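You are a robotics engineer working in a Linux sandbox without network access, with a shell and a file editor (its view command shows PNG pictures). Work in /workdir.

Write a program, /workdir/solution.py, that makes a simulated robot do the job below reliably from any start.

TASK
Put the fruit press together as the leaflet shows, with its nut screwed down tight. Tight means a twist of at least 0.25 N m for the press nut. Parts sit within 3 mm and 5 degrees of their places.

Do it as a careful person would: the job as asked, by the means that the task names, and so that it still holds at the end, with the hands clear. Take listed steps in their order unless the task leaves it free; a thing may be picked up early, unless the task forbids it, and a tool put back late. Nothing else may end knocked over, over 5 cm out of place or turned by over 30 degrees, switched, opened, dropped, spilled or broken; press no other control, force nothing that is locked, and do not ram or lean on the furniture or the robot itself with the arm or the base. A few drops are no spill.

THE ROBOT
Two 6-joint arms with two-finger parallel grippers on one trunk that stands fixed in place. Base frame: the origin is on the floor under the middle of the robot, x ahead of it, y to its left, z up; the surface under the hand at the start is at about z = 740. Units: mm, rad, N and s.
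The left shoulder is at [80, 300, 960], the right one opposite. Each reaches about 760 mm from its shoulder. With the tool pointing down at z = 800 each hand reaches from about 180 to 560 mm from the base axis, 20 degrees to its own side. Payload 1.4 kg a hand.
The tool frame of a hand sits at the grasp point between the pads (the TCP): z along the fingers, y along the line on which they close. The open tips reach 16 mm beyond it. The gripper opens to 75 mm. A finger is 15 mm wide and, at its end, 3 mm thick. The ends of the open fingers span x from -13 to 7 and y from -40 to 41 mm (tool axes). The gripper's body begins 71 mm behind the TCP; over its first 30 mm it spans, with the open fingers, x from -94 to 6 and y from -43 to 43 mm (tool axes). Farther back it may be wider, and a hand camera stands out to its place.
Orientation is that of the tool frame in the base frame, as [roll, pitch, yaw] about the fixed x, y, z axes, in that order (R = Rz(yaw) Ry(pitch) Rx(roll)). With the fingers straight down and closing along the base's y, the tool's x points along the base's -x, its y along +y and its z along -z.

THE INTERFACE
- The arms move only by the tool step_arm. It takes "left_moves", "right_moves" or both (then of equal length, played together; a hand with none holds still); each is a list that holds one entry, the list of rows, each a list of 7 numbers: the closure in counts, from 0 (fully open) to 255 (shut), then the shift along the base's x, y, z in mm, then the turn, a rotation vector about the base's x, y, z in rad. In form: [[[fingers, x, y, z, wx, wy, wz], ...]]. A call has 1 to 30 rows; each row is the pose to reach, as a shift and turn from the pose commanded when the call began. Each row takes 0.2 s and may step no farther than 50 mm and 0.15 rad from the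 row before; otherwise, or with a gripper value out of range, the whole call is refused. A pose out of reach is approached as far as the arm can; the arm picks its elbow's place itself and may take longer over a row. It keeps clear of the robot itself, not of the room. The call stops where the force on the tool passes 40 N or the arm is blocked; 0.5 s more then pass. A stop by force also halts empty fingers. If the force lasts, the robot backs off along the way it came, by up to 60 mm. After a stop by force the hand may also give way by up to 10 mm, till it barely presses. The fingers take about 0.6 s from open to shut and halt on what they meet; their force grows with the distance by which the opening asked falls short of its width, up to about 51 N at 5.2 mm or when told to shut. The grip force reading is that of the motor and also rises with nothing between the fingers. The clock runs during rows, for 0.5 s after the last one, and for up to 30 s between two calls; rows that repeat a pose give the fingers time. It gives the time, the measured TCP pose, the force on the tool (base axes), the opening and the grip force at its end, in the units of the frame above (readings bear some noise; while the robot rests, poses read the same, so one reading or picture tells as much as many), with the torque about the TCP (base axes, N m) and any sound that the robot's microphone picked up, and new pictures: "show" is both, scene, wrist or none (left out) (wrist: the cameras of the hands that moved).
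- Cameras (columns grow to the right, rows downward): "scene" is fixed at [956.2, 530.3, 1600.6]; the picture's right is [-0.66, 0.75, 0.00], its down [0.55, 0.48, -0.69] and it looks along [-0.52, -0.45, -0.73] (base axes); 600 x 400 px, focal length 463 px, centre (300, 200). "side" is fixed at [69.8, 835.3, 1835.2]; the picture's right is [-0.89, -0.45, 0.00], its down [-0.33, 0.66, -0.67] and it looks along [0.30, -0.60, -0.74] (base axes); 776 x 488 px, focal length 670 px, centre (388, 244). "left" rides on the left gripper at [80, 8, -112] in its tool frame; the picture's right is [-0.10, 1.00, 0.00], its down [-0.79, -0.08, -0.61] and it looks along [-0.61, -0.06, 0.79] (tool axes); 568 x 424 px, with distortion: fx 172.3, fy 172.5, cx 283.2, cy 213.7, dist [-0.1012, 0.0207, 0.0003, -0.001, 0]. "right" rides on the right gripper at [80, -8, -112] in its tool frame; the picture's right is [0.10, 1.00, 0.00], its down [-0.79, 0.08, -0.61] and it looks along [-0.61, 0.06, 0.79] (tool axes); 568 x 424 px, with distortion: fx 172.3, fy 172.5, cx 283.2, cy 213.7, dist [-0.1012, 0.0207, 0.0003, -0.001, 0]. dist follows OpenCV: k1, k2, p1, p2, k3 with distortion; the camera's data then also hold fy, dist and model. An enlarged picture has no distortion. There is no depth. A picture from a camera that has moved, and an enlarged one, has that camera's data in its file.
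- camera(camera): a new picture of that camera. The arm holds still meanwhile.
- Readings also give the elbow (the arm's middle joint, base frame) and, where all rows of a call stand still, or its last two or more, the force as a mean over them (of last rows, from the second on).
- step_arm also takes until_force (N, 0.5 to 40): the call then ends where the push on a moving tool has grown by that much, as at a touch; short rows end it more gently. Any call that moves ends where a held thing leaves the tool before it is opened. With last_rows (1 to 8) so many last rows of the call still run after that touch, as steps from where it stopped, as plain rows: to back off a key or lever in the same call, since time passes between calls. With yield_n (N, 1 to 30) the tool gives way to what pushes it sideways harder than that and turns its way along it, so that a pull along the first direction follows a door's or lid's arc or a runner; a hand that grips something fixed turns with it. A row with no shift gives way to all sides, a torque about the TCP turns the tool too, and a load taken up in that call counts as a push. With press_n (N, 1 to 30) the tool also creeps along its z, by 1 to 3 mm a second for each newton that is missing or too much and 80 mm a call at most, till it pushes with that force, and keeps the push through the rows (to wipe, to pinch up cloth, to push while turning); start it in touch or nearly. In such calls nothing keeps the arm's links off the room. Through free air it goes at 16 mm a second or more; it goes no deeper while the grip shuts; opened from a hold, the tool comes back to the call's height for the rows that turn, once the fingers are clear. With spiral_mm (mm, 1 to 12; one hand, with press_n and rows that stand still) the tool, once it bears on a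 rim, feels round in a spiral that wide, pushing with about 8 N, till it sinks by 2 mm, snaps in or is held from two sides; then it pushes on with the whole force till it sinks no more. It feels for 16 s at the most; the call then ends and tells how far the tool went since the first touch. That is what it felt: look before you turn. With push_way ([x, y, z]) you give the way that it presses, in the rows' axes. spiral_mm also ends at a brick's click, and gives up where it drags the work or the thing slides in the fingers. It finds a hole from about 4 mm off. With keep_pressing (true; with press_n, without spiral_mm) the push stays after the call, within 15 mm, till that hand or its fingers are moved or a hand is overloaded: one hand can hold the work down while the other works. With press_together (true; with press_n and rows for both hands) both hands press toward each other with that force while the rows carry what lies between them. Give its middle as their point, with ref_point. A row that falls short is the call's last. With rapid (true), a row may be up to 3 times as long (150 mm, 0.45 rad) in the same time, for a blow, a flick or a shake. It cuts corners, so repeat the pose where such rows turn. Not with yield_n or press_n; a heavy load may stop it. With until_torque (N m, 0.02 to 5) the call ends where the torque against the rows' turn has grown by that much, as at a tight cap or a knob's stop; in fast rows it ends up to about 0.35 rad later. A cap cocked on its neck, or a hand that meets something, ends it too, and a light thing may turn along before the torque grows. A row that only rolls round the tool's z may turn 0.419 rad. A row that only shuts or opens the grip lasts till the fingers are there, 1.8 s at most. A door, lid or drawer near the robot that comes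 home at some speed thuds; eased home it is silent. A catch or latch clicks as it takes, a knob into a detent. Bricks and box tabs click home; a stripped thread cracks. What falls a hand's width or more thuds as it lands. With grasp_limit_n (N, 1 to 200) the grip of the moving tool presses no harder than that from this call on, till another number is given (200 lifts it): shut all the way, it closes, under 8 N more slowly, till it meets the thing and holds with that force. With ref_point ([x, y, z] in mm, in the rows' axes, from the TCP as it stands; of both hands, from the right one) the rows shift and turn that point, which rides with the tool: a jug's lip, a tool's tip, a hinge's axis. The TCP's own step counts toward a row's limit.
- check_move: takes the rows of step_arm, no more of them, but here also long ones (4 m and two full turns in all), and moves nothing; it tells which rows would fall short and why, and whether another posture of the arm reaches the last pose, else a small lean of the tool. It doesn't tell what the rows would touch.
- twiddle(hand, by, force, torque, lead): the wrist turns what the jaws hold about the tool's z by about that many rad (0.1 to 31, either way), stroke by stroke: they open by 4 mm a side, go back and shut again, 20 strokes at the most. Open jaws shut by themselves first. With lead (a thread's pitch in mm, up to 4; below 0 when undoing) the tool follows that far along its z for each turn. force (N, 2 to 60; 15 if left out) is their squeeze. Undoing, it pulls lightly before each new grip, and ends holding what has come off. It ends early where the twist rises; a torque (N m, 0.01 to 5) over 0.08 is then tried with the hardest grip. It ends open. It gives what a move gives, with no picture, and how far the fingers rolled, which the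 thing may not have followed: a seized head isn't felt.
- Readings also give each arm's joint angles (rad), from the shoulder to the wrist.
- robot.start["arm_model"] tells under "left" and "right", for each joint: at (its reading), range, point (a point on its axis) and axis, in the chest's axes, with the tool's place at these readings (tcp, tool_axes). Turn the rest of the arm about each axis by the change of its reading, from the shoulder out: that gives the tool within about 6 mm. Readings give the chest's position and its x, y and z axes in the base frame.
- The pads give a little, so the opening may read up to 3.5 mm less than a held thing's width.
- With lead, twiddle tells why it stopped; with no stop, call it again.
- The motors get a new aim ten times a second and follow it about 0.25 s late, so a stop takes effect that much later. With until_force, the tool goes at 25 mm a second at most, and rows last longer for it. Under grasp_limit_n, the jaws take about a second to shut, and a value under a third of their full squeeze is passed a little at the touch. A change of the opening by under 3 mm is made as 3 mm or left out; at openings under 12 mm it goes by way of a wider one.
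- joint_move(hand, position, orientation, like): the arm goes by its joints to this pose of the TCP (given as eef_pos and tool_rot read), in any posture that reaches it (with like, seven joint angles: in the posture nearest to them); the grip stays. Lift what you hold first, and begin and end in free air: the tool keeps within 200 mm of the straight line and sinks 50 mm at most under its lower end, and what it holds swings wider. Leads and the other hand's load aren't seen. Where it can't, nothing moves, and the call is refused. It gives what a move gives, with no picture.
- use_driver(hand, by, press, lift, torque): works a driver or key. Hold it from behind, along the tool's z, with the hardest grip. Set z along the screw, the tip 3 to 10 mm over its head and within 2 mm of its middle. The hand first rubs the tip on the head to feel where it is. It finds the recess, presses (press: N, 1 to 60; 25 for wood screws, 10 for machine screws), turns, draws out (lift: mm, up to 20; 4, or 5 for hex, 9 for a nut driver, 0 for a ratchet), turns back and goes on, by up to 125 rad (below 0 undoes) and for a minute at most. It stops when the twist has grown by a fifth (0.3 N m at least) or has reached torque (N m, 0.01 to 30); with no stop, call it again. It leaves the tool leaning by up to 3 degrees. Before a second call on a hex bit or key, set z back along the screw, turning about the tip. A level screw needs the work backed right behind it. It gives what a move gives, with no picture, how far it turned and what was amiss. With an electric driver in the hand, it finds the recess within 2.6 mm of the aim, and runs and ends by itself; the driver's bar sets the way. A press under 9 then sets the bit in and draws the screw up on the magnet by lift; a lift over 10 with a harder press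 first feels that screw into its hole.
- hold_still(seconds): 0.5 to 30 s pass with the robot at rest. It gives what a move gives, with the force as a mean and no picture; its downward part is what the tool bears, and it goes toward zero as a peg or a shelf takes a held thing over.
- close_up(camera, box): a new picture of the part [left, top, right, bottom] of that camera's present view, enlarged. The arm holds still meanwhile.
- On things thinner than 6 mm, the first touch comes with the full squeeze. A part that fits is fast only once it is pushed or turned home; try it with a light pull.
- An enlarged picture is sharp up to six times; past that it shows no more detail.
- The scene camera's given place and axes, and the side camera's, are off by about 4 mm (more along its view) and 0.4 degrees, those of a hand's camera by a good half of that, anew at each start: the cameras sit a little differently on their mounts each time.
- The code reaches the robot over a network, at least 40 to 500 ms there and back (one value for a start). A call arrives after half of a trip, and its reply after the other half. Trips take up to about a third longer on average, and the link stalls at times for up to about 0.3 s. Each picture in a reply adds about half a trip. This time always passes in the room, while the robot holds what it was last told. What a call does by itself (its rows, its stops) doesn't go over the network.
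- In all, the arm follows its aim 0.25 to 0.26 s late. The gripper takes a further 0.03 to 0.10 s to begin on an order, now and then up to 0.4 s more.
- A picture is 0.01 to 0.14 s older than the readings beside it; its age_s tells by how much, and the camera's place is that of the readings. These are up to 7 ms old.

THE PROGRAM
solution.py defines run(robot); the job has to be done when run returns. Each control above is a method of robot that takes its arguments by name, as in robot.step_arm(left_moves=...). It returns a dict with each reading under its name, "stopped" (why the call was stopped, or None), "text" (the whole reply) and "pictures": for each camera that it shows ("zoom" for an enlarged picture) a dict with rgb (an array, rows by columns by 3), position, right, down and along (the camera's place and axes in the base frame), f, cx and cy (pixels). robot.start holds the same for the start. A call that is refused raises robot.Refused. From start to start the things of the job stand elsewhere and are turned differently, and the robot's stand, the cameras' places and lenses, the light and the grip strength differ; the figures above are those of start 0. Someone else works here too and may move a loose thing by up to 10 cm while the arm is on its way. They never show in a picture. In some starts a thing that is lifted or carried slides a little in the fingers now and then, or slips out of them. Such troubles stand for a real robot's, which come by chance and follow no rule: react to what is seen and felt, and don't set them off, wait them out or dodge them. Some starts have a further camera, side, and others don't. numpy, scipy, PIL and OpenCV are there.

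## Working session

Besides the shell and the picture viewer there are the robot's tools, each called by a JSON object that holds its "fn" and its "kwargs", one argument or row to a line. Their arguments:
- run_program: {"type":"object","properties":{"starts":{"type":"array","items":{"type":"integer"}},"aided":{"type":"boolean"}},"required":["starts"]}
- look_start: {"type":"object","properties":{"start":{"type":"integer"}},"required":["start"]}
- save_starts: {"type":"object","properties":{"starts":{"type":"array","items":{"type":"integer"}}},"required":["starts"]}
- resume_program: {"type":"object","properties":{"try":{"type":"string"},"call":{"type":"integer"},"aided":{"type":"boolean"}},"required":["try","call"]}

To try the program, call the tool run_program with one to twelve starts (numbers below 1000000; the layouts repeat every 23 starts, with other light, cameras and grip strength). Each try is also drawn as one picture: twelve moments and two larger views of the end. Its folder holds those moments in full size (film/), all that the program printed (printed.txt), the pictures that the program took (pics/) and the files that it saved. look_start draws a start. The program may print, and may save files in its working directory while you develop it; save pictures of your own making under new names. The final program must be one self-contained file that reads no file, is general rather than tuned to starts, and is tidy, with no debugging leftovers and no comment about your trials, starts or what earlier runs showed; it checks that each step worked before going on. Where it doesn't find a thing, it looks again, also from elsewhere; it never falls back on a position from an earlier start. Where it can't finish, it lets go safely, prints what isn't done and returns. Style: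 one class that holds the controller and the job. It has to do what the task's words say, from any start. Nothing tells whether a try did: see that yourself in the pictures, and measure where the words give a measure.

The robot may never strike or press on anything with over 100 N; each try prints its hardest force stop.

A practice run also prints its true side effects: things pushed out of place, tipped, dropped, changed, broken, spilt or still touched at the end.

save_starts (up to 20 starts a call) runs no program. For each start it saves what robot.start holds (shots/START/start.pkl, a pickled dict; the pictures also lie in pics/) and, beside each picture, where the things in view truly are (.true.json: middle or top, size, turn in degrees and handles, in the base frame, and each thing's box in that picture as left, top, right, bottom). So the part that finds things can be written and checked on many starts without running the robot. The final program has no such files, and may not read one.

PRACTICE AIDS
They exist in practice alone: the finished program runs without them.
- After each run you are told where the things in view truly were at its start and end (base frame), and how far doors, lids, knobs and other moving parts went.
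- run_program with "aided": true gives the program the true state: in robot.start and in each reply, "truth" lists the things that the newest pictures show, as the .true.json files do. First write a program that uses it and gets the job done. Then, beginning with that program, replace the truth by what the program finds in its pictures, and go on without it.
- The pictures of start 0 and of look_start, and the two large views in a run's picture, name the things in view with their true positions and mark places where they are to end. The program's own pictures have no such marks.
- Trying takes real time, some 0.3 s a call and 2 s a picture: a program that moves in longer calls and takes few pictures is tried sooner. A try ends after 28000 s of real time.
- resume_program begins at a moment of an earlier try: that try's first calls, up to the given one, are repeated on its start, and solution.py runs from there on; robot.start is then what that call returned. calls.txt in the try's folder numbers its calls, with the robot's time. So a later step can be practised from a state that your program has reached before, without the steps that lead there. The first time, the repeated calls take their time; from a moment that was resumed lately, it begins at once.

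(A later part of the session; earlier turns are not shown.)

```bash
cd /workdir; cp -r src src_ctx10; cat dev/wrap.py; cat dev/res.sh; cat dev/au.py; cat dev/vw.py; cat dev/off.py; cat dev/chaos.py
```

```text
# ======================================================================== dev wrapper
import pickle, time, traceback, os, sys
np.set_printoptions(precision=2, suppress=True, linewidth=200)
_D = SimpleNamespace(log=None, t0=time.time(), clock=0, n=0, depth=0, job=None, truth=[], quiet=0, rec=None, last=None)
_NAMES = {id(v.shape): k for k, v in list(globals().items()) if hasattr(v, 'shape') and hasattr(v, 'skin')}


def say(*a):
    print('%6.1f %5.0f ' % (_D.clock, time.time() - _D.t0) + ' ' * _D.depth, *a, file=_D.log, flush=True)


def _p(T):
    return '[%.1f %.1f %.1f y%.1f t%.1f]' % (*T[:3, 3], np.degrees(yaw_of(T)), np.degrees(tilt_of(T)))


def _x(x):
    return '[%.1f %.1f %.1f | %.1f %.1f %.1f]' % (*x[:3], *np.degrees(x[3:]))


def _s(a):
    if isinstance(a, np.ndarray) and a.shape == (4, 4): return _p(a)
    if isinstance(a, np.ndarray): return str(a.ravel()) if a.size < 7 else '<%s>' % (a.shape,)
    if hasattr(a, 'merit') and hasattr(a, 'come'): return '{%s %s merit %.2f w%d/%d lean %.0f pad %s %s -> %s%s}' % (a.thing.part.name, a.hand, a.merit, a.thing.part.grips.widths[a.grip], a.thing.part.grips.spans[a.grip], np.degrees(np.arctan2(-a.come[2, 0], -a.come[2, 2])), apply(a.come, PAD).round(), _p(a.start), _p(a.end), (' NUDGE' if a.nudge else '') if a.final else ' RELAY' if not a.onward else ' HANDOVER')
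    if hasattr(a, 'merit'): return 'ways'
    if hasattr(a, 'part'): return a.part.name + _p(a.pose)
    if hasattr(a, 'skin'): return a.name
    if hasattr(a, 'rgb'): return 'v%d' % a.number
    if isinstance(a, (list, tuple)): return '(' + ' '.join(map(_s, a[:6])) + ')'
    if isinstance(a, (float, np.floating)): return '%.2f' % a
    if isinstance(a, (str, int, bool, np.bool_, type(None))): return str(a)
    if isinstance(a, SimpleNamespace) and not hasattr(a, 'planes'): return '{' + ' '.join(k + '=' + _s(v) for k, v in vars(a).items()) + '}'
    return '.'


class _Robot:
    def __init__(s, robot): s.robot, s.start, s.Refused, s.calls = robot, robot.start, robot.Refused, 0

    def __getattr__(s, name):
        def call(**kw):
            r = getattr(s.robot, name)(**kw); s.calls += 1
            _D.clock = r.get('clock', _D.clock); _D.last = r
            if r.get('truth'): _D.truth = r['truth']
            extra = [l for l in r['text'].split('\n') if not l.strip().startswith(('stops so far', 'left_', 'right_', 'clock', 'chest', 'truth', 'left joints', 'right joints'))]
            if name != 'close_up' and (r.get('stopped') or any(extra)): say('ROBOT', name, r.get('stopped'), extra)
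            return r
        return call


def _draw(view, shape, T, others, text):
    im = (255 * (view.rgb / 255) ** 0.7).astype(np.uint8)
    E = visible_edges(view, shape, T, others)
    if len(E.uv):
        for uv, w, g in zip(E.uv, E.way, nearest_peaks(*edge_peaks(view, E, 4), np.zeros(len(E.uv)), 1.2)[1]):
            t = w[::-1] * [1, -1]
            cv2.line(im, tuple(np.rint((uv - t) * 16).astype(int)), tuple(np.rint((uv + t) * 16).astype(int)), (0, 255, 255) if g > .4 else (255, 0, 255), 1, cv2.LINE_AA, 4)
    cv2.putText(im, text, (3, 30), 0, .5, (255, 255, 0))
    return im[..., ::-1]


_TRUTH = {'STAVE': 'oak stave', 'PLATE': 'half plate', 'BLOCK': 'press block', 'HOOP': 'steel hoop', 'COLLAR': 'thrust collar'}


def _truth(name, T):
    near = [t for t in _D.truth if t['name'] == _TRUTH.get(name)]
    if not near: return ''
    c = apply(T, {'STAVE': [0, 0, 50], 'PLATE': [29.5, 0, 21], 'BLOCK': [0, 0, 33], 'HOOP': [0, 0, 11.5], 'COLLAR': [0, 0, 8]}[name])
    t = min(near, key=lambda t: np.linalg.norm(c - t['centre']))
    return 'TRUE-EST %s yaw %s tilt %s' % (np.array(t['centre']) - c, t['yaw'], t['tilt'])


_fit = fit


def fit(views, shape, prior, cov, others, *a, **kw):
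    f = _fit(views, shape, prior, cov, others, *a, **kw)
    if not _D.quiet:
        name = _NAMES.get(id(shape), 'shape%d' % len(shape.looks))
        say('fit', name, _s(views), 'sup %.2f n %d' % (f.support, f.count), _x(offset(f.pose, prior)), _p(f.pose), _truth(name, f.pose))
        for v in views: cv2.imwrite('fits/%03d_%s.jpg' % (v.number, name), _draw(v, shape, f.pose, others, '%s %.2f' % (name, f.support)))
        pickle.dump(('fit', name, [(v.number, v.camera) for v in views], prior, cov, [(_NAMES.get(id(s)), T) for s, T in others], f.pose, f.support), _D.rec); _D.rec.flush()
    return f


def _wrap(name, quiet=False, result=True):
    if not hasattr(PressAssembler, name): return
    inner = getattr(PressAssembler, name)

    def outer(self, *a, **kw):
        say(name, *map(_s, a), *(k + '=' + _s(v) for k, v in kw.items())); _D.depth += 1; _D.quiet += quiet
        try: r = inner(self, *a, **kw)
        except RuntimeError as e:
            if not hasattr(e, 'said'): say('TROUBLE', e); e.said = True
            raise
        finally: _D.depth -= 1; _D.quiet -= quiet
        if r is not None and result: say(' ->', _s(r))
        return r
    setattr(PressAssembler, name, outer)


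_look, _follow = PressAssembler.look, PressAssembler.follow


def _dev_look(self, camera, points):
    v = _look(self, camera, points); _D.n += 1; v.number = _D.n
    pic = dict(_D.last['pictures']['zoom']); pic['rgb'] = cv2.imencode('.png', pic['rgb'])[1]
    pickle.dump(('view', v.number, camera, pic, v.camera, {h: (a.opening, self.tool(h)) for h, a in self.arms.items()}), _D.rec); _D.rec.flush()
    return v


def _dev_follow(self, hand, postures, *a, **kw):
    q0 = self.posture(hand)
    try: return _follow(self, hand, postures, *a, **kw)
    finally:
        arm = self.arms[hand]; T = self.tool_for(hand, postures[-1]); pt = arm.hold[:3, 3] if arm.held else PAD
        say('.', 'call', self.robot.calls, hand[0], len(postures), 'miss', apply(self.tool(hand), pt) - apply(T, pt), 'F', arm.force, 'open %.1f' % arm.opening)
        pickle.dump(('move', hand, q0, np.array(postures), self.posture(hand), inverse(hand, arm.aim), arm.joints, arm.force, _D.last[hand + '_moment'], self.load(hand), kw), _D.rec)


PressAssembler.look, PressAssembler.follow = _dev_look, _dev_follow
for _n in 'park calibrate learn_fingers survey travel do_step choose take put examine_hold lower jiggle leave hunt free_hands audit drag unload tighten strain crank choose_crank'.split(): _wrap(_n)
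_wrap('find', quiet=True); _wrap('find_base', quiet=True)
_make_out = PressAssembler.make_out


def _dev_make_out(self, thing, views, places, guesses):
    pickle.dump(('make_out', self.things.index(thing), [(v.number, v.camera) for v in views], places, guesses, _state(self), [t.lost for t in self.things]), _D.rec); _D.rec.flush()
    _D.quiet += 1
    try: r = _make_out(self, thing, views, places, guesses)
    finally: _D.quiet -= 1
    say('make_out', thing.part.name, _s(views), r, _p(thing.pose), 'truth', [(t['centre'], t['yaw'], t['tilt']) for t in _D.truth if t['name'] == _TRUTH.get(_NAMES[id(thing.part.shape)]) and (thing.part is not STAVE or t['tilt'] > 3)])
    if r: fit(views, self.with_contents(thing).shape, thing.pose, doubt(1, 1, 0.01, 0.01), self.shapes(thing, *self.contents(thing)), False)
    return r


PressAssembler.make_out = _dev_make_out


def _state(job):
    return dict(errors=job.errors, cov=job.cov, mounts=job.mounts, working=job.working, bias={h: a.bias for h, a in job.arms.items()},
                aim={h: a.aim for h, a in job.arms.items()}, closure={h: a.closure for h, a in job.arms.items()}, calls=job.robot.calls, bench=job.bench,
                things=[(_NAMES[id(t.part.shape)], t.pose, t.placed) for t in job.things],
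                held={h: ([t is a.held for t in job.things].index(True), a.hold, a.width) for h, a in job.arms.items() if a.held})


def _restore(job, st):
    job.errors, job.cov, job.mounts, job.working = st['errors'], st['cov'], st['mounts'], st['working']
    if not isinstance(job.working, set): job.working = {job.working} - {None}
    job.things = [Thing(globals()[n], T, p) for n, T, p in st['things']]; job.base = job.things[0]
    for h, a in job.arms.items(): a.bias, a.aim, a.closure, a.astray = st['bias'][h], st['aim'][h], st['closure'][h], False
    if job.cov[33, 33] > 1e-3:
        for h in SIDE:
            r = np.arange(69)[ARM[h]][REST]; job.errors[r] = 0; job.cov[r] = 0; job.cov[:, r] = 0; job.cov[r, r] = ARM_SPREAD[REST] ** 2
    job.robot.calls = st['calls']; job.bench = st['bench']
    for h, (i, hold, width) in st.get('held', {}).items(): job.arms[h].held, job.arms[h].hold, job.arms[h].first_hold, job.arms[h].width = job.things[i], hold, hold, width


def mark(job, name):
    pickle.dump(_state(job), open('states/%s.pkl' % name, 'wb')); say('=== MARK', name, 'after call', job.robot.calls)


if hasattr(PressAssembler, 'do_step'):
    _do_step = PressAssembler.do_step

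    def _dev_step(self):
        number = len(STEPS) - len(self.open_steps())
        pickle.dump(_state(self), open('states/%02d.pkl' % number, 'wb')); say('=== STEP', number, 'after call', self.robot.calls)
        return _do_step(self)
    PressAssembler.do_step = _dev_step


def _main(job):
    job.assemble()


def run(robot):
    _D.log = open('log.txt', 'w'); _D.rec = open('rec.pkl', 'wb'); _D.t0 = time.time()
    for d in ('fits', 'states'): os.makedirs(d, exist_ok=True)
    if 'scene' not in robot.start['pictures'] or 'left' not in robot.start['pictures']:
        robot.start['pictures'].update(pickle.load(open(_FROM + '/states/pictures.pkl', 'rb')))
    pickle.dump({k: v for k, v in robot.start['pictures'].items() if k != 'zoom'}, open('states/pictures.pkl', 'wb'))
    _D.job = job = PressAssembler(_Robot(robot)); _D.last = robot.start
    try: _main(job)
    except Exception: say(traceback.format_exc()); print(traceback.format_exc()[-300:])
    pickle.dump(_state(job), open('states/end.pkl', 'wb')); say('END cpu %.0f' % time.process_time())
#!/bin/bash
# res.sh RUN STEP LAST [extra]: build a solution that resumes RUN at STEP and goes on till LAST; prints the call to resume at
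cat > /tmp/res.py <<X


_FROM = '/workdir/runs/$1'


def _main(job):
    _restore(job, pickle.load(open('/workdir/runs/$1/states/' + '$2'.zfill(2) + '.pkl', 'rb')))
    while job.open_steps() and len(STEPS) - len(job.open_steps()) <= $3: job.do_step()
    if $3 == 18: [job.park(h) for h in list(job.working)]
    _after(job)


def _after(job): pass
X
/workdir/dev/build.sh /tmp/res.py $4
python -c "
import pickle;print('call',pickle.load(open('/workdir/runs/$1/states/'+'$2'.zfill(2)+'.pkl','rb'))['calls'])"
exec(open('/workdir/dev/off.py').read())
def job_from(st):
    class R: start=pickle.load(open('/workdir/shots/0/start.pkl','rb')); Refused=KeyError
    job=PressAssembler(R); job.errors, job.cov, job.mounts = st['errors'], st['cov'], st['mounts']
    job.things=[Thing(globals()[n],T,p) for n,T,p in st['things']]; job.base=job.things[0]; job.bench=st['bench']
    return job
def cases(run):
    for r in records(run):
        if r[0]=='make_out':
            _,i,vs,places,guesses,st,lost=r
            job=job_from(st)
            for t,l in zip(job.things,lost): t.lost=l
            yield job,job.things[i],vs,places,guesses
def load(run,vs):
    V=views_of(run,[n for n,_ in vs])
    for n,c in vs: V[n].camera=c
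    return [V[n] for n,_ in vs]
if __name__=='__main__':
  for run in sorted(os.path.basename(os.path.dirname(f)) for f in glob.glob('/workdir/runs/02[78]_*/rec.pkl')):
    k=0
    for job,thing,vs,places,guesses in cases(run):
        if len(vs)!=3 or len(places)>3000 or np.linalg.norm(places.mean(0)-job.base.pose[:3,3])>110 or sum(t.placed for t in job.things)<4: continue
        k+=1
        if k>3: break
        views=load(run,vs); out=[]
        for part,place in STEPS[:15]:
            T=job.base.pose@place; own=[t for t in job.things if t.part is part and t.placed and job.sits(t,place,8)]
            if not own and part is not STAVE: continue
            others=job.shapes(*own)
            f=fit(views,part.shape,own[0].pose if own else T,doubt(1.5,1,0.015,0.02),others)
            g=np.mean([colour_gauge(v,part,others)(apply(f.pose,part.core)) for v in views])
            out.append('%s%s %.2f/%d/%.1f'%('' if own else '!',part.name[:3],f.support,f.count,g))
        print(run,[n for n,_ in vs],' '.join(out),flush=True)
exec(open('/workdir/dev/off.py').read())
fs=[]
for a in sys.argv[2:]:
    run,n=a.split(':'); 
    v=views_of(run,[int(n)])[int(n)]; f='/tmp/%s_%s.png'%(run[-2:],n); cv2.imwrite(f,v.raw[...,::-1]); fs.append(f)
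os.system('python /workdir/dev/mont.py /workdir/pics/%s 3 520 0.7 %s'%(sys.argv[1],' '.join(fs)))
import os
os.environ['OMP_NUM_THREADS']=os.environ['OPENBLAS_NUM_THREADS']='1'
import pickle, time, sys, json, glob
from PIL import Image
open('/tmp/all.py','w').write(''.join(open(f).read() for f in sorted(glob.glob('/workdir/src/*.py'))))
for _f in ('/tmp/all.py','/workdir/dev/tools.py'): exec(compile(open(_f).read(),_f,'exec'))
cv2.setNumThreads(1)
np.set_printoptions(precision=2,suppress=True,linewidth=190,legacy='1.25')
def records(run):
    with open(f'/workdir/runs/{run}/rec.pkl','rb') as f:
        while True:
            try: yield pickle.load(f)
            except Exception: return
def views_of(run,want=None):
    V={}
    for r in records(run):
        if r[0]=='view' and (want is None or r[1] in want):
            _,n,name,pic,cam,arms=r; pic['rgb']=cv2.imdecode(pic['rgb'],1); v=new_view(pic); v.name=name; v.camera=cam; v.number=n; v.arms=arms; v.raw=pic['rgb']
            v.screens.append((TRUNK,pose(BENCH_Z*UP)))
            for h,(o,T) in arms.items():
                v.screens.append((gripper_shape(round(o)),T))
                if h!=name: v.screens.append((arm_shape(h,inverse(h,T)),np.eye(4)))
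            V[n]=v
    return V
def job_of(run,state='end',cls=None):
    st=pickle.load(open(f'/workdir/runs/{run}/states/{state}.pkl','rb'))
    class R: start=pickle.load(open('/workdir/shots/0/start.pkl','rb')); Refused=KeyError
    job=(cls or PressAssembler)(R)
    job.errors, job.cov, job.mounts = st['errors'], st['cov'], st['mounts']
    job.things=[Thing(globals()[n],T,p) for n,T,p in st['things']]; job.base=job.things[0]
    job.bench=np.vstack([apply(t.pose,t.part.skin) for t in job.things])
    return job
def P(T): return '[%.1f %.1f %.1f y%.1f t%.1f]' % (*T[:3, 3], np.degrees(yaw_of(T)), np.degrees(tilt_of(T)))
def X(x): return '[%.1f %.1f %.1f | %.1f %.1f %.1f]' % (*x[:3], *np.degrees(x[3:]))


# ======================================================================== chaos (practice only)
_C = SimpleNamespace(rng=None, rows=None, slip=0.6, slide=0.25, move=0.15, done=set(), only=None, early=0.75)


def _chaos_step_arm(s, **kw):
    call = _Robot.__getattr__(s, 'step_arm')
    hand = 'left' if 'left_moves' in kw else 'right'
    rows, arm = kw[hand + '_moves'][0], _D.job.arms[hand]
    if _C.rows is None or not arm.held: return call(**kw)
    if _C.rows >= len(rows):
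        _C.rows -= len(rows); return call(**kw)
    k, _C.rows = _C.rows, None
    wide = int(np.clip(255 * (1 - (arm.opening + 14) / 75), 0, 255))
    rows = rows[:k] + [[wide] + r[1:] for r in rows[k:k + 2]]
    rows = (rows + [rows[-1]])[:30]
    call(**{hand + '_moves': [rows]})
    r = dict(call(**{hand + '_moves': [[[255, 0, 0, 0, 0, 0, 0]] * 2]}))
    _D.job.read(r)
    say('CHAOS slip', arm.held.part.name, 'at', _p(_D.job.tool(hand) @ arm.hold), 'local', apply(inv(_D.job.base.pose), (_D.job.tool(hand) @ arm.hold)[:3, 3]), 'open', arm.opening)
    r['stopped'] = 'the held thing left the tool'
    return r


_Robot.step_arm = _chaos_step_arm
_c_take, _c_lower, _c_step, _c_leave = PressAssembler.take, PressAssembler.lower, PressAssembler.do_step, PressAssembler.leave


def _chaos_take(self, plan):
    _C.rows = None
    _c_take(self, plan)
    arm = self.arms[plan.hand]
    if plan.thing not in _C.done and not plan.nudge and (_C.only is None or plan.thing.part.name in _C.only):
        _C.done.add(plan.thing); x = _C.rng.random()
        if x < _C.slip * (0.35 if plan.thing.part is STAVE else 1.3):
            _C.rows = int(_C.rng.integers(0, 7) if _C.rng.random() < _C.early else _C.rng.integers(7, 24))
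        elif _C.rng.random() < _C.slide:
            d = _C.rng.uniform(-1, 1, 6) * [4, 0, 4, 0, 0.1, 0]
            arm.hold = arm.first_hold = pose(PAD) @ twist(np.eye(4), d) @ pose(-PAD) @ arm.hold
            say('CHAOS slide', _x(d))


def _chaos_lower(self, *a):
    _C.rows = None
    return _c_lower(self, *a)


def _chaos_leave(self, *a, **kw):
    _C.rows = None
    return _c_leave(self, *a, **kw)


def _chaos_step(self):
    part, place = self.open_steps()[0]
    if _C.rng is None: _C.rng = np.random.default_rng(int(self.mounts['scene'][0, 3] * 10 + self.mounts['scene'][1, 3] * 1000) % 100000 + globals().get('_SEED', 0))
    loose = [t for t in self.things if t.part is part and not t.placed]
    if _C.rng.random() < _C.move * (0.15 if part is STAVE else 1):
        t = loose[_C.rng.integers(len(loose))]
        t = ([s for s, _, inside in self.slots(part) if inside is t] or [t])[0]
        for _ in range(50):
            T = twist(t.pose, np.r_[about(2, _C.rng.uniform(0, 7))[:, 0] * _C.rng.uniform(20, 100), 0, 0, _C.rng.uniform(-0.4, 0.4)])
            if clearance(apply(T, t.part.skin)[None] + UP, np.zeros(len(t.part.skin)), self.obstacles(t, *self.contents(t)), bench=100)[0] > 25:
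                say('CHAOS move', t.part.name, _p(t.pose), '->', _p(T)); self.relocate(t, T); break
    try: _c_step(self)
    except self.troubles as e:
        part, place = self.open_steps()[0]
        say('CHAOS FAILED', part.name, e); print('CHAOS FAILED', part.name, e)
        with suppress(*self.troubles): self.free_hands()
        if not any(part is p for p in (STAVE, STRAINER, HOOP)): raise
        bad = max([t for t in self.things if t.part is part and not t.placed], key=lambda t: (len(t.failures), t.lost))
        bad.part = SimpleNamespace(**vars(part), spoilt=True)
        for t in self.things: t.lost = False
        del STEPS[[p is place for _, p in STEPS].index(True)]


PressAssembler.take, PressAssembler.lower, PressAssembler.do_step, PressAssembler.leave = _chaos_take, _chaos_lower, _chaos_step, _chaos_leave
PressAssembler.tighten = lambda self, nut: None
```

```bash
cd /workdir; ls runs/030_start70 | head -30; python dev/co.py 030 70 -v | tail -60
```

```text
calls.txt
film
film.png
fits
log.txt
pics
printed.txt
rec.pkl
solution.py
states
## 030_start70
   115.9 slip strainer h78 | (410,-40,803,t50) | [] |  => ok
   188.7 slip half plate h60 +move | (360,-380,742,t0) | [([409,-163,761],-87,0),([387,-386,761],-110,0)] |  => ok
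   263.6 REAL +slip | (390,-170,740,t0) (360,-200,739,t0) | [([386,-189,761],-75,0),([551,-50,806],-90,0)] | half plate is not where it was;half plate slipped out of fingers => ok
   394.9 slip block h129 | (650,-230,739,t0) | [([642,-230,773],-86,0),([614,-321,773],-75,0)] |  => ok
   536.0 slip stave h135 | (540,-320,757,t90) | [([539,-366,756],8,90)] |  => ok
   722.7 slip stave h128 | (540,-270,744,t90) | [([580,-255,745],-70,90),([584,-71,835],162,180)] |  => ok
   1052.6 slip collar h203 | (520,120,755,t30) (520,110,763,t150) | [([507,117,756],-175,148)] | collar is not where it was => ok
   1167.0 slip nut h108 | F (380,240,757,t90) (380,240,759,t90) (380,240,758,t90) | [] | nut is not where it was;nut is lost;fingers missed nut => FAILED
```

```bash
cd /workdir; grep -n "STEP 17" runs/030_start70/log.txt; awk '/=== STEP 17/{f=1} f' runs/030_start70/log.txt | grep -v "^ *[0-9.]* *[0-9]* *\. call" | cut -c1-220 | head -70; ls runs/030_start70/fits | tail -40 | tr '\n' ' '
```

```text
1057:1145.3  1741  === STEP 17 after call 651
1145.3  1741  === STEP 17 after call 651
1145.3  1741  do_step
1145.3  1741   choose (nut[429.5 327.9 740.0 y76.8 t0.0]) ([0.0 0.0 160.4 y0.0 t0.0])
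1145.3  1741    -> {nut left merit 3.90 w34/48 lean 40 pad [ 0.  0. 25.] [429.5 327.9 740.0 y76.8 t0.0] -> [0.0 0.0 160.4 y-60.0 t0.0]}
1145.3  1741   take {nut left merit 3.90 w34/48 lean 40 pad [ 0.  0. 25.] [429.5 327.9 740.0 y76.8 t0.0] -> [0.0 0.0 160.4 y-60.0 t0.0]}
1145.3  1741    travel left [427.9 320.7 810.4 y-103.2 t140.0]
1145.3  1741     park right
1157.4  1748    fit NUT (v150) sup 0.75 n 152 [-0.6 1.4 0.7 | 0.2 0.2 0.0] [429.0 329.3 740.7 y76.8 t0.3] 
1163.2  1752   put {nut left merit 3.90 w34/48 lean 40 pad [ 0.  0. 25.] [429.5 327.9 740.0 y76.8 t0.0] -> [0.0 0.0 160.4 y-60.0 t0.0]}
1163.2  1752    travel left [524.1 -45.2 949.7 y119.8 t140.2]
1167.0  1755     CHAOS slip nut at [489.9 232.3 848.8 y46.5 t7.9] local [-38.56 283.42 108.81] open 0.0
1167.0  1755     TROUBLE the nut slipped out of the fingers
1167.0  1755   free_hands
1170.7  1757   audit
1170.7  1757   hunt nut[490.1 233.5 740.0 y46.7 t7.9] [0.0 0.0 160.4 y0.0 t0.0]
1170.7  1757    travel left [442.2 189.3 1017.8 y-142.6 t154.2]
1173.2  1760    fit BASE (v151) sup 0.74 n 123 [0.2 3.0 -1.7 | 0.3 0.1 0.1] [527.7 -48.2 738.3 y-0.1 t0.3] 
1173.2  1760    travel left [445.5 286.1 1017.8 y125.7 t154.2]
1177.6  1763    fit BASE (v152) sup 0.76 n 627 [-0.3 0.7 -1.4 | 0.1 0.0 0.0] [527.1 -50.3 738.6 y-0.2 t0.1] 
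1177.6  1773    make_out nut (v151 v152 v153) False [490.1 233.6 740.0 y46.7 t7.9] truth []
1177.6  1773    travel left [444.2 235.3 1023.4 y171.6 t159.9]
1190.1  1780    fit BASE (v154) sup 0.77 n 419 [-0.6 -0.4 0.1 | -0.0 0.0 -0.0] [526.8 -51.5 740.1 y-0.2 t0.0] 
1190.1  1805    make_out nut (v151 v152 v153 v154 v155) False [490.1 233.5 740.0 y46.7 t7.9] truth []
1190.1  1805    travel left [399.4 116.3 1041.2 y-145.7 t142.8]
1209.9  1815    fit BASE (v156) sup 0.69 n 280 [1.1 -0.6 1.1 | -0.1 -0.1 0.0] [528.6 -51.8 741.1 y-0.2 t0.2] 
1209.9  1815    travel left [440.3 270.3 1066.2 y136.4 t154.2]
1214.6  1819    fit BASE (v157) sup 0.73 n 640 [-0.8 1.3 -1.9 | 0.2 0.1 0.0] [526.6 -49.8 738.1 y-0.2 t0.2] 
1214.6  1846    make_out nut (v156 v157 v158) False [490.1 233.5 740.0 y46.7 t7.9] truth []
1214.6  1846    travel left [418.5 219.2 1066.2 y168.5 t154.2]
1235.7  1857    fit BASE (v159) sup 0.70 n 652 [0.6 0.3 -0.1 | 0.0 -0.1 0.0] [528.1 -50.9 739.9 y-0.2 t0.1] 
1235.7  1888    make_out nut (v156 v157 v158 v159 v160) False [490.2 233.5 740.0 y46.7 t7.9] truth []
1235.7  1888    travel right [369.2 -226.9 1143.5 y-135.2 t142.8]
1235.7  1888     park left
1273.7  1908    fit BASE (v161) sup 0.72 n 646 [-0.1 -0.6 -0.5 | -0.0 0.0 -0.0] [527.5 -51.8 739.5 y-0.2 t0.1] 
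1273.7  1908    travel right [302.6 -81.7 1143.5 y-171.9 t142.8]
1278.1  1912    fit BASE (v162) sup 0.69 n 627 [2.0 1.4 1.8 | 0.2 -0.2 -0.0] [529.6 -49.8 741.8 y-0.2 t0.3] 
1278.1  1951    make_out nut (v161 v162 v163) True [377.0 239.7 757.5 y99.4 t89.6] truth []
1278.1  1951    fit NUT (v161 v162 v163) sup 0.58 n 396 [-0.1 -0.1 0.1 | 0.3 -0.1 -0.2] [376.9 239.6 757.5 y99.2 t89.5] 
1278.1  1951   choose (nut[377.0 239.7 757.5 y99.4 t89.6]) ([0.0 0.0 160.4 y0.0 t0.0])
1278.1  1953    -> {nut left merit 3.36 w12/26 lean 10 pad [37.  0. 30.] [377.0 239.7 757.5 y99.4 t89.6] -> [-110.4 234.0 162.0 y38.2 t67.0] HANDOVER}
1278.1  1953   take {nut left merit 3.36 w12/26 lean 10 pad [37.  0. 30.] [377.0 239.7 757.5 y99.4 t89.6] -> [-110.4 234.0 162.0 y38.2 t67.0] HANDOVER}
1278.1  1953    travel left [400.5 277.5 806.9 y-80.5 t169.5]
1278.1  1953     park right
1319.4  1975    fit NUT (v164) sup 0.41 n 128 [-0.7 -1.2 0.6 | 0.8 -2.0 5.1] [376.3 238.6 758.1 y104.6 t87.5] 
1319.4  1975    TROUBLE the nut is not where it was
1319.4  1975   free_hands
1322.3  1977   audit
1322.3  1977   hunt nut[377.0 239.7 757.5 y99.4 t89.6] [0.0 0.0 160.4 y0.0 t0.0]
1322.3  1977    travel left [375.4 209.3 1023.4 y-143.5 t159.9]
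1325.3  1980    fit BASE (v165) sup 0.74 n 123 [-0.2 -0.9 0.3 | -0.1 -0.0 -0.1] [527.3 -52.1 740.3 y-0.3 t0.1] 
1325.3  1980    travel left [375.3 276.2 1023.4 y124.8 t159.9]
1329.5  1984    fit BASE (v166) sup 0.73 n 381 [-0.2 -0.1 -0.1 | -0.0 0.0 0.0] [527.4 -51.4 739.9 y-0.2 t0.0] 
1329.5  2005    make_out nut (v165 v166 v167) False [377.1 239.7 757.5 y99.4 t89.6] truth []
1329.5  2005    travel left [382.4 239.3 1026.9 y170.7 t165.7]
1342.2  2016    fit BASE (v168) sup 0.71 n 564 [0.1 1.2 -0.7 | 0.1 0.0 0.0] [527.7 -50.1 739.3 y-0.2 t0.1] 
1342.2  2044    make_out nut (v165 v166 v167 v168 v169) False [377.1 239.8 757.5 y99.4 t89.6] truth []
1342.2  2044    travel left [378.7 168.9 1063.6 y-160.5 t154.2]
1361.7  2055    fit BASE (v170) sup 0.72 n 644 [0.7 0.3 0.4 | 0.0 -0.1 -0.0] [528.3 -50.9 740.4 y-0.2 t0.1] 
1361.7  2055    travel left [397.8 310.0 1052.5 y121.6 t148.5]
1366.5  2059    fit BASE (v171) sup 0.74 n 654 [0.0 1.2 -1.5 | 0.1 0.1 0.1] [527.6 -50.0 738.5 y-0.1 t0.1] 
1366.5  2078    make_out nut (v170 v171 v172) False [377.1 239.7 757.5 y99.4 t89.6] truth []
1366.5  2078    travel left [396.4 217.4 1072.2 y167.5 t159.9]
1384.2  2089    fit BASE (v173) sup 0.68 n 663 [0.8 1.1 -0.5 | 0.1 -0.0 0.1] [528.4 -50.1 739.5 y-0.1 t0.1] 
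1384.2  2134    make_out nut (v170 v171 v172 v173 v174) False [377.2 239.7 757.5 y99.4 t89.6] truth []
1384.2  2134    travel right [369.2 -226.9 1143.5 y-135.2 t142.8]
1384.2  2134     park left
1418.4  2151    fit BASE (v175) sup 0.71 n 631 [0.0 0.1 -0.1 | 0.0 0.0 0.0] [527.7 -51.1 739.9 y-0.2 t0.0] 
1418.4  2151    travel right [302.6 -81.7 1143.5 y-171.9 t142.8]
1422.8  2155    fit BASE (v176) sup 0.69 n 633 [1.9 1.1 1.6 | 0.2 -0.2 -0.1] [529.6 -50.1 741.6 y-0.3 t0.2] 
1422.8  2206    make_out nut (v175 v176 v177) False [377.2 239.8 757.5 y99.4 t89.6] truth []
173_BASE.jpg 175_BASE.jpg 176_BASE.jpg 178_BASE.jpg 180_BASE.jpg 180_NUT.jpg 181_BASE.jpg 181_NUT.jpg 182_NUT.jpg 183_NUT.jpg 184_BASE.jpg 184_NUT.jpg 185_BASE.jpg 185_NUT.jpg 186_NUT.jpg 187_NUT.jpg 188_BASE.jpg 188_NUT.jpg 189_BASE.jpg 189_NUT.jpg 190_NUT.jpg 191_NUT.jpg 192_BASE.jpg 192_NUT.jpg 193_BASE.jpg 193_NUT.jpg 194_NUT.jpg 195_NUT.jpg 196_BASE.jpg 196_NUT.jpg 197_BASE.jpg 197_NUT.jpg 198_NUT.jpg 199_NUT.jpg 200_BASE.jpg 200_NUT.jpg 201_BASE.jpg 201_NUT.jpg 202_NUT.jpg 203_NUT.jpg 
```

```bash
cd /workdir; cat dev/mont.py; python dev/mont.py pics/m026.png 2 760 1 runs/030_start70/fits/164_NUT.jpg runs/030_start70/fits/183_NUT.jpg runs/030_start70/fits/184_NUT.jpg runs/030_start70/fits/187_NUT.jpg
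```

```text
import sys
from PIL import Image, ImageDraw
def mont(files,out,cols=3,w=600,gamma=1.0):
    import os; files=[f for f in files if os.path.exists(f)]
    ims=[Image.open(f).convert('RGB') for f in files]
    ims=[im.resize((w,int(im.height*w/im.width)),Image.LANCZOS) for im in ims]
    h=max(i.height for i in ims); rows=(len(ims)+cols-1)//cols
    W=Image.new('RGB',(w*cols,h*rows))
    for i,(im,f) in enumerate(zip(ims,files)):
        if gamma!=1: im=im.point(lambda v:255*(v/255)**gamma)
        ImageDraw.Draw(im).text((3,3),f[-34:],fill=(255,255,0))
        W.paste(im,((i%cols)*w,(i//cols)*h))
    W.save(out)
if __name__=='__main__':
    a=sys.argv
    mont(a[5:],a[1],int(a[2]),int(a[3]),float(a[4]))
```

View /workdir/pics/m026.png

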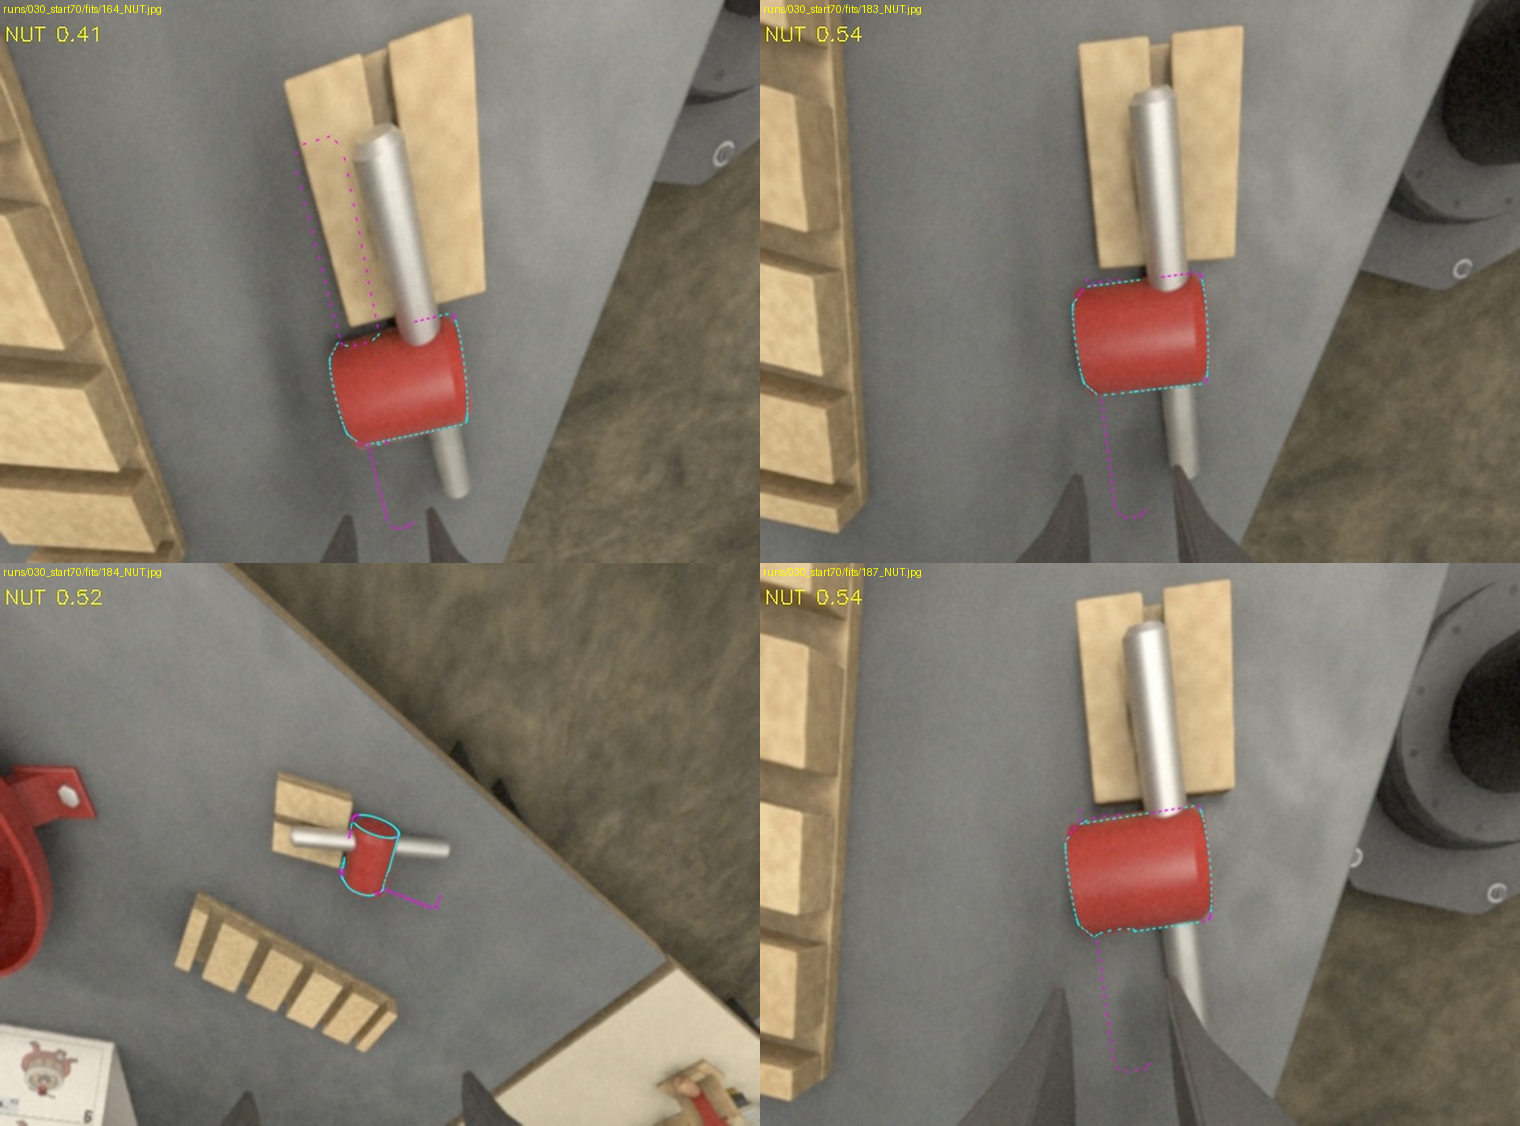

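```bash
cd /workdir; nproc; grep -h "make_out" runs/030_start*/log.txt | wc -l; for r in runs/030_start*; do echo $r; grep "make_out" $r/log.txt | cut -c15-150 | awk '{$1=$1};1' | sed 's/make_out //' | awk '{printf "%s%s ", substr($1,1,3), ($0 ~ /True/ ? "+" : "-")}'; echo; done
```

```text
2
425
runs/030_start69
hal+ hal+ blo+ blo+ sta+ sta+ sta+ sta+ sta- sta- sta+ sta+ sta+ sta+ sta+ sta+ sta+ sta+ sta+ sta+ sta+ sta+ sta+ sta+ sta+ sta+ sta+ sta+ sta+ sta+ hoo- hoo+ nut+ nut- nut- nut- nut- nut- nut- nut- nut- nut- nut- nut- nut- nut- nut- nut- nut- nut- nut- nut- nut- nut- nut- nut- nut- nut- nut- nut- nut- nut- nut- nut- nut- nut- nut- nut- nut- nut- nut- nut- nut- nut- nut- 
runs/030_start70
str+ hal+ hal+ hal+ blo+ sta+ sta+ col+ col+ nut- nut- nut- nut- nut+ nut- nut- nut- nut- nut- nut- nut+ nut+ nut+ nut+ nut+ nut+ 
runs/030_start71
str- str- str- str- str+ str- str+ str- str+ str- str- str+ str- str+ str+ str+ str+ hal- hal- hal+ hal- hal- hal- hal- hal- hal- hal- hal- hal- hal- hal- hal- hal- hal- hal- hal- hal- hal- hal- hal- hal- hal- hal- hal- hal- hal- hal- hal- hal- hal- hal- hal- hal- hal- hal- hal- hal- hal- hal- hal- hal- hal- hal- hal- hal- hal- hal- hal- 
runs/030_start73
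hol+ str+ hal+ hal+ blo+ blo+ blo+ blo+ blo+ blo+ blo+ blo+ blo+ 
runs/030_start74
str+ str+ str+ str+ str+ str+ str+ str+ hal+ hal+ blo+ sta+ sta+ sta+ sta+ sta+ hoo+ hoo+ col+ col- col- col- col- col- col- col- col- col- col- col- col- col- col- col- col- col- col- col- col- col- col- col- col- col- col- col- col- 
runs/030_start75
hal+ hal+ hal+ hal+ hal+ hal+ hal+ hal+ hal+ 
runs/030_start76
str- str- str- str- str+ str- str- str+ str+ str+ str+ str+ str+ str+ hal+ hal+ blo+ blo+ blo+ blo+ blo+ blo+ blo+ blo+ blo+ blo+ 
runs/030_start77
str+ hal+ blo+ blo+ blo+ blo+ blo+ blo+ blo+ blo+ blo+ blo+ 
runs/030_start78
str+ str+ str+ str+ str+ str+ str+ str+ hal+ blo+ blo+ blo+ blo+ blo+ blo+ blo+ blo+ blo+ blo+ 
runs/030_start80
str- str- str- str+ str+ str+ str+ str+ str+ str+ hal+ hal+ blo+ blo+ blo+ blo+ blo+ blo+ blo+ blo+ blo+ blo+ 
runs/030_start82
hal+ blo+ sta+ sta- sta- sta+ sta+ sta+ sta+ sta+ sta+ sta+ sta+ sta+ hoo+ col- col- col- col- col+ col- col- col- col- col- col- col- col- col- col- col- col- col- col- col- col- col- col- col- col- col- col- col- col- col- col- col- col- col- col- col- col- col- col- col- col- col- col- col- col- col- col- 
runs/030_start84
str- str- str- str- str+ str- str- str- str- str+ str- str- str- str+ str- str- str+ str- str- str- str- str+ str- str- str- str+ str- str- str+ hal+ blo+ blo+ sta+ sta- sta- sta+ hoo+ sta+ sta+ sta+ sta+ sta+ sta+ sta+ col+ nut+ 
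```

```bash
cd /workdir; for s in 69 ; do awk '/=== STEP 1[67]/{f=1} f' runs/030_start$s/log.txt | grep -E "CHAOS|make_out|TROUBLE|fit NUT|choose|->" | cut -c1-220 | head -24; done; for s in 76 80 84 71; do echo "## $s"; grep -E "CHAOS|make_out|TROUBLE|fit STRAINER" runs/030_start$s/log.txt | cut -c1-180 | head -9; done
```

```text
## 76
  96.4   195    fit STRAINER (v15) sup 0.44 n 78 [-0.2 -0.0 0.0 | 0.0 0.2 -0.1] [421.3 208.2 751.2 y-179.1 t0.5] 
 105.0   205     CHAOS slip strainer at [445.2 176.9 812.4 y-179.4 t2.4] local [-122.06  225.24   72.36] open 0.0
 105.0   205     TROUBLE the strainer slipped out of the fingers
 124.4   232    make_out strainer (v16 v17 v18) False [443.7 178.1 740.0 y-179.2 t2.4] truth []
 130.7   252    make_out strainer (v16 v17 v18 v19 v20) False [443.7 178.2 740.0 y-179.2 t2.4] truth []
 144.4   280    make_out strainer (v21 v22 v23) False [443.9 178.2 740.0 y-179.3 t2.4] truth []
 151.4   301    make_out strainer (v21 v22 v23 v24 v25) False [444.0 178.1 740.0 y-179.3 t2.4] truth []
 170.9   328    make_out strainer (v26 v27 v28) True [790.9 -73.4 741.4 y-5.1 t89.8] truth []
 170.9   328    fit STRAINER (v26 v27 v28) sup 0.56 n 198 [-0.2 -0.2 -0.1 | 0.0 -0.1 -0.0] [790.7 -73.6 741.3 y-3.2 t89.7] 
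## 80
  67.1   171  CHAOS move holder [156.3 444.0 740.0 y27.2 t0.0] -> [139.6 393.3 740.0 y26.4 t0.0]
  67.1   171    TROUBLE no hand can bring the strainer to its place
  98.9   203    make_out strainer (v15 v16 v17) False [139.5 393.3 748.0 y26.4 t0.0] truth []
 104.4   215    make_out strainer (v15 v16 v17 v18 v19) False [139.6 393.3 748.0 y26.4 t0.0] truth []
 104.4   215    TROUBLE the left hand finds no place to look from
 117.7   240    make_out strainer (v20 v21 v22) False [139.6 393.2 748.0 y26.4 t0.0] truth []
 123.3   252    make_out strainer (v20 v21 v22 v23 v24) True [166.7 462.9 751.4 y-150.9 t69.2] truth []
 123.3   252    fit STRAINER (v20 v21 v22 v23 v24) sup 0.57 n 132 [0.0 -0.0 -0.0 | 0.1 -0.0 0.1] [166.8 462.9 751.4 y-150.7 t69.3] 
 123.3   252    TROUBLE no hand can bring the strainer to its place
## 84
  97.2   183    fit STRAINER (v15) sup 0.43 n 73 [0.1 -0.1 0.1 | 0.1 -0.1 -0.4] [393.3 210.9 749.8 y19.4 t0.6] 
 107.1   207     fit STRAINER (v16 v17) sup 0.66 n 53 [-0.5 -0.7 1.0 | 0.1 0.4 0.3] [392.0 -52.7 819.9 y0.6 t0.4] 
 107.1   207     fit STRAINER (v16 v17) sup 0.67 n 53 [-0.4 -0.1 1.7 | 0.1 0.4 0.3] [392.1 -52.2 820.6 y0.6 t0.4] 
 107.1   207     fit STRAINER (v16 v17) sup 0.68 n 53 [-0.4 0.2 2.0 | 0.1 0.4 0.3] [392.1 -51.9 821.0 y0.6 t0.4] 
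 110.3   211    CHAOS slip strainer at [395.9 -51.1 811.1 y0.6 t0.1] local [-112.82    2.04   71.15] open 2.5
 110.3   211    TROUBLE the left arm was stopped: the held thing left the tool
 112.2   213    TROUBLE the strainer slipped out of the fingers
 131.3   235    make_out strainer (v18 v19 v20) False [392.9 -52.6 740.0 y0.3 t0.3] truth []
 137.2   247    make_out strainer (v18 v19 v20 v21 v22) False [392.9 -52.6 740.0 y0.3 t0.3] truth []
## 71
 160.6   265    fit STRAINER (v21) sup 0.41 n 75 [-0.1 0.0 -0.0 | 0.0 0.1 0.2] [453.2 229.3 748.7 y-9.5 t0.2] 
 169.7   277     CHAOS slip strainer at [467.1 180.2 795.8 y-7.8 t0.5] local [-105.85  179.13   55.75] open 0.0
 169.7   277     TROUBLE the strainer slipped out of the fingers
 182.9   300    make_out strainer (v22 v23 v24) False [467.5 181.4 740.0 y-7.7 t0.5] truth []
 189.4   314    make_out strainer (v22 v23 v24 v25 v26) False [467.6 181.4 740.0 y-7.7 t0.5] truth []
 202.8   338    make_out strainer (v27 v28 v29) False [467.7 181.3 740.0 y-7.7 t0.5] truth []
 210.6   364    make_out strainer (v27 v28 v29 v30 v31) False [467.7 181.3 740.0 y-7.7 t0.5] truth []
 236.4   404    make_out strainer (v32 v33 v34) True [813.6 94.3 741.9 y11.3 t89.7] truth []
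 236.4   404    fit STRAINER (v32 v33 v34) sup 0.47 n 198 [-0.0 -0.1 0.2 | 0.0 -0.2 0.0] [813.5 94.2 742.0 y11.0 t89.6] 
```

```bash
cd /workdir; awk '/=== STEP 15/{f=1} f' runs/030_start69/log.txt | grep -E "CHAOS|make_out|TROUBLE|fit NUT|choose|->" | cut -c1-220 | tail -n +8 | head -24;  python dev/vw.py m027.png 030_start76:16 030_start76:17 030_start76:19 030_start84:18 030_start84:19 030_start84:21
```

```text
2116.2  2803   choose (nut[412.5 357.6 740.3 y105.2 t1.2]) ([0.0 0.0 160.4 y0.0 t0.0])
2116.2  2803    -> {nut left merit 4.05 w34/48 lean 35 pad [ 0.  0. 25.] [412.5 357.6 740.3 y105.2 t1.2] -> [0.0 0.0 160.4 y120.0 t0.0]}
2116.2  2803   take {nut left merit 4.05 w34/48 lean 35 pad [ 0.  0. 25.] [412.5 357.6 740.3 y105.2 t1.2] -> [0.0 0.0 160.4 y120.0 t0.0]}
2127.2  2809    fit NUT (v284) sup 0.79 n 164 [-1.6 -0.1 -1.7 | 1.5 0.5 -2.6] [410.9 357.5 738.5 y102.6 t0.4] 
2136.1  2815   put {nut left merit 4.05 w34/48 lean 35 pad [ 0.  0. 25.] [412.5 357.6 740.3 y105.2 t1.2] -> [0.0 0.0 160.4 y120.0 t0.0]}
2142.4  2821     CHAOS slip nut at [532.8 -22.1 975.5 y117.4 t7.4] local [ 18.31  27.78 235.47] open 0.0
2142.4  2821     TROUBLE the nut slipped out of the fingers
2164.5  2844    make_out nut (v285 v286 v287) False [533.8 -20.8 740.0 y117.5 t7.4] truth []
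2174.7  2861    make_out nut (v285 v286 v287 v288 v289) False [533.8 -20.8 740.0 y117.5 t7.4] truth []
2192.7  2886    make_out nut (v290 v291 v292) False [533.8 -20.7 740.0 y117.5 t7.4] truth []
2210.9  2919    make_out nut (v290 v291 v292 v293 v294) False [533.8 -20.7 740.0 y117.5 t7.4] truth []
2243.3  2961    make_out nut (v295 v296 v297) False [533.9 -20.7 740.0 y117.5 t7.4] truth []
2270.1  3016    make_out nut (v295 v296 v297 v298 v299) False [533.9 -20.7 740.0 y117.5 t7.4] truth []
2270.1  3016    TROUBLE the nut is lost
2313.9  3046    make_out nut (v300 v301 v302) False [533.9 -20.7 740.0 y117.5 t7.4] truth []
2324.8  3064    make_out nut (v300 v301 v302 v303 v304) False [533.9 -20.7 740.0 y117.5 t7.4] truth []
2343.2  3093    make_out nut (v305 v306 v307) False [533.9 -20.7 740.0 y117.5 t7.4] truth []
2361.7  3129    make_out nut (v305 v306 v307 v308 v309) False [533.9 -20.7 740.0 y117.5 t7.4] truth []
2393.8  3180    make_out nut (v310 v311 v312) False [533.9 -20.7 740.0 y117.5 t7.4] truth []
2420.2  3235    make_out nut (v310 v311 v312 v313 v314) False [533.9 -20.7 740.0 y117.5 t7.4] truth []
2420.2  3235    TROUBLE the nut is lost
2463.9  3275    make_out nut (v315 v316 v317) False [533.9 -20.7 740.0 y117.5 t7.4] truth []
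2473.5  3293    make_out nut (v315 v316 v317 v318 v319) False [533.9 -20.7 740.0 y117.5 t7.4] truth []
2491.3  3324    make_out nut (v320 v321 v322) False [533.9 -20.7 740.0 y117.5 t7.4] truth []
```

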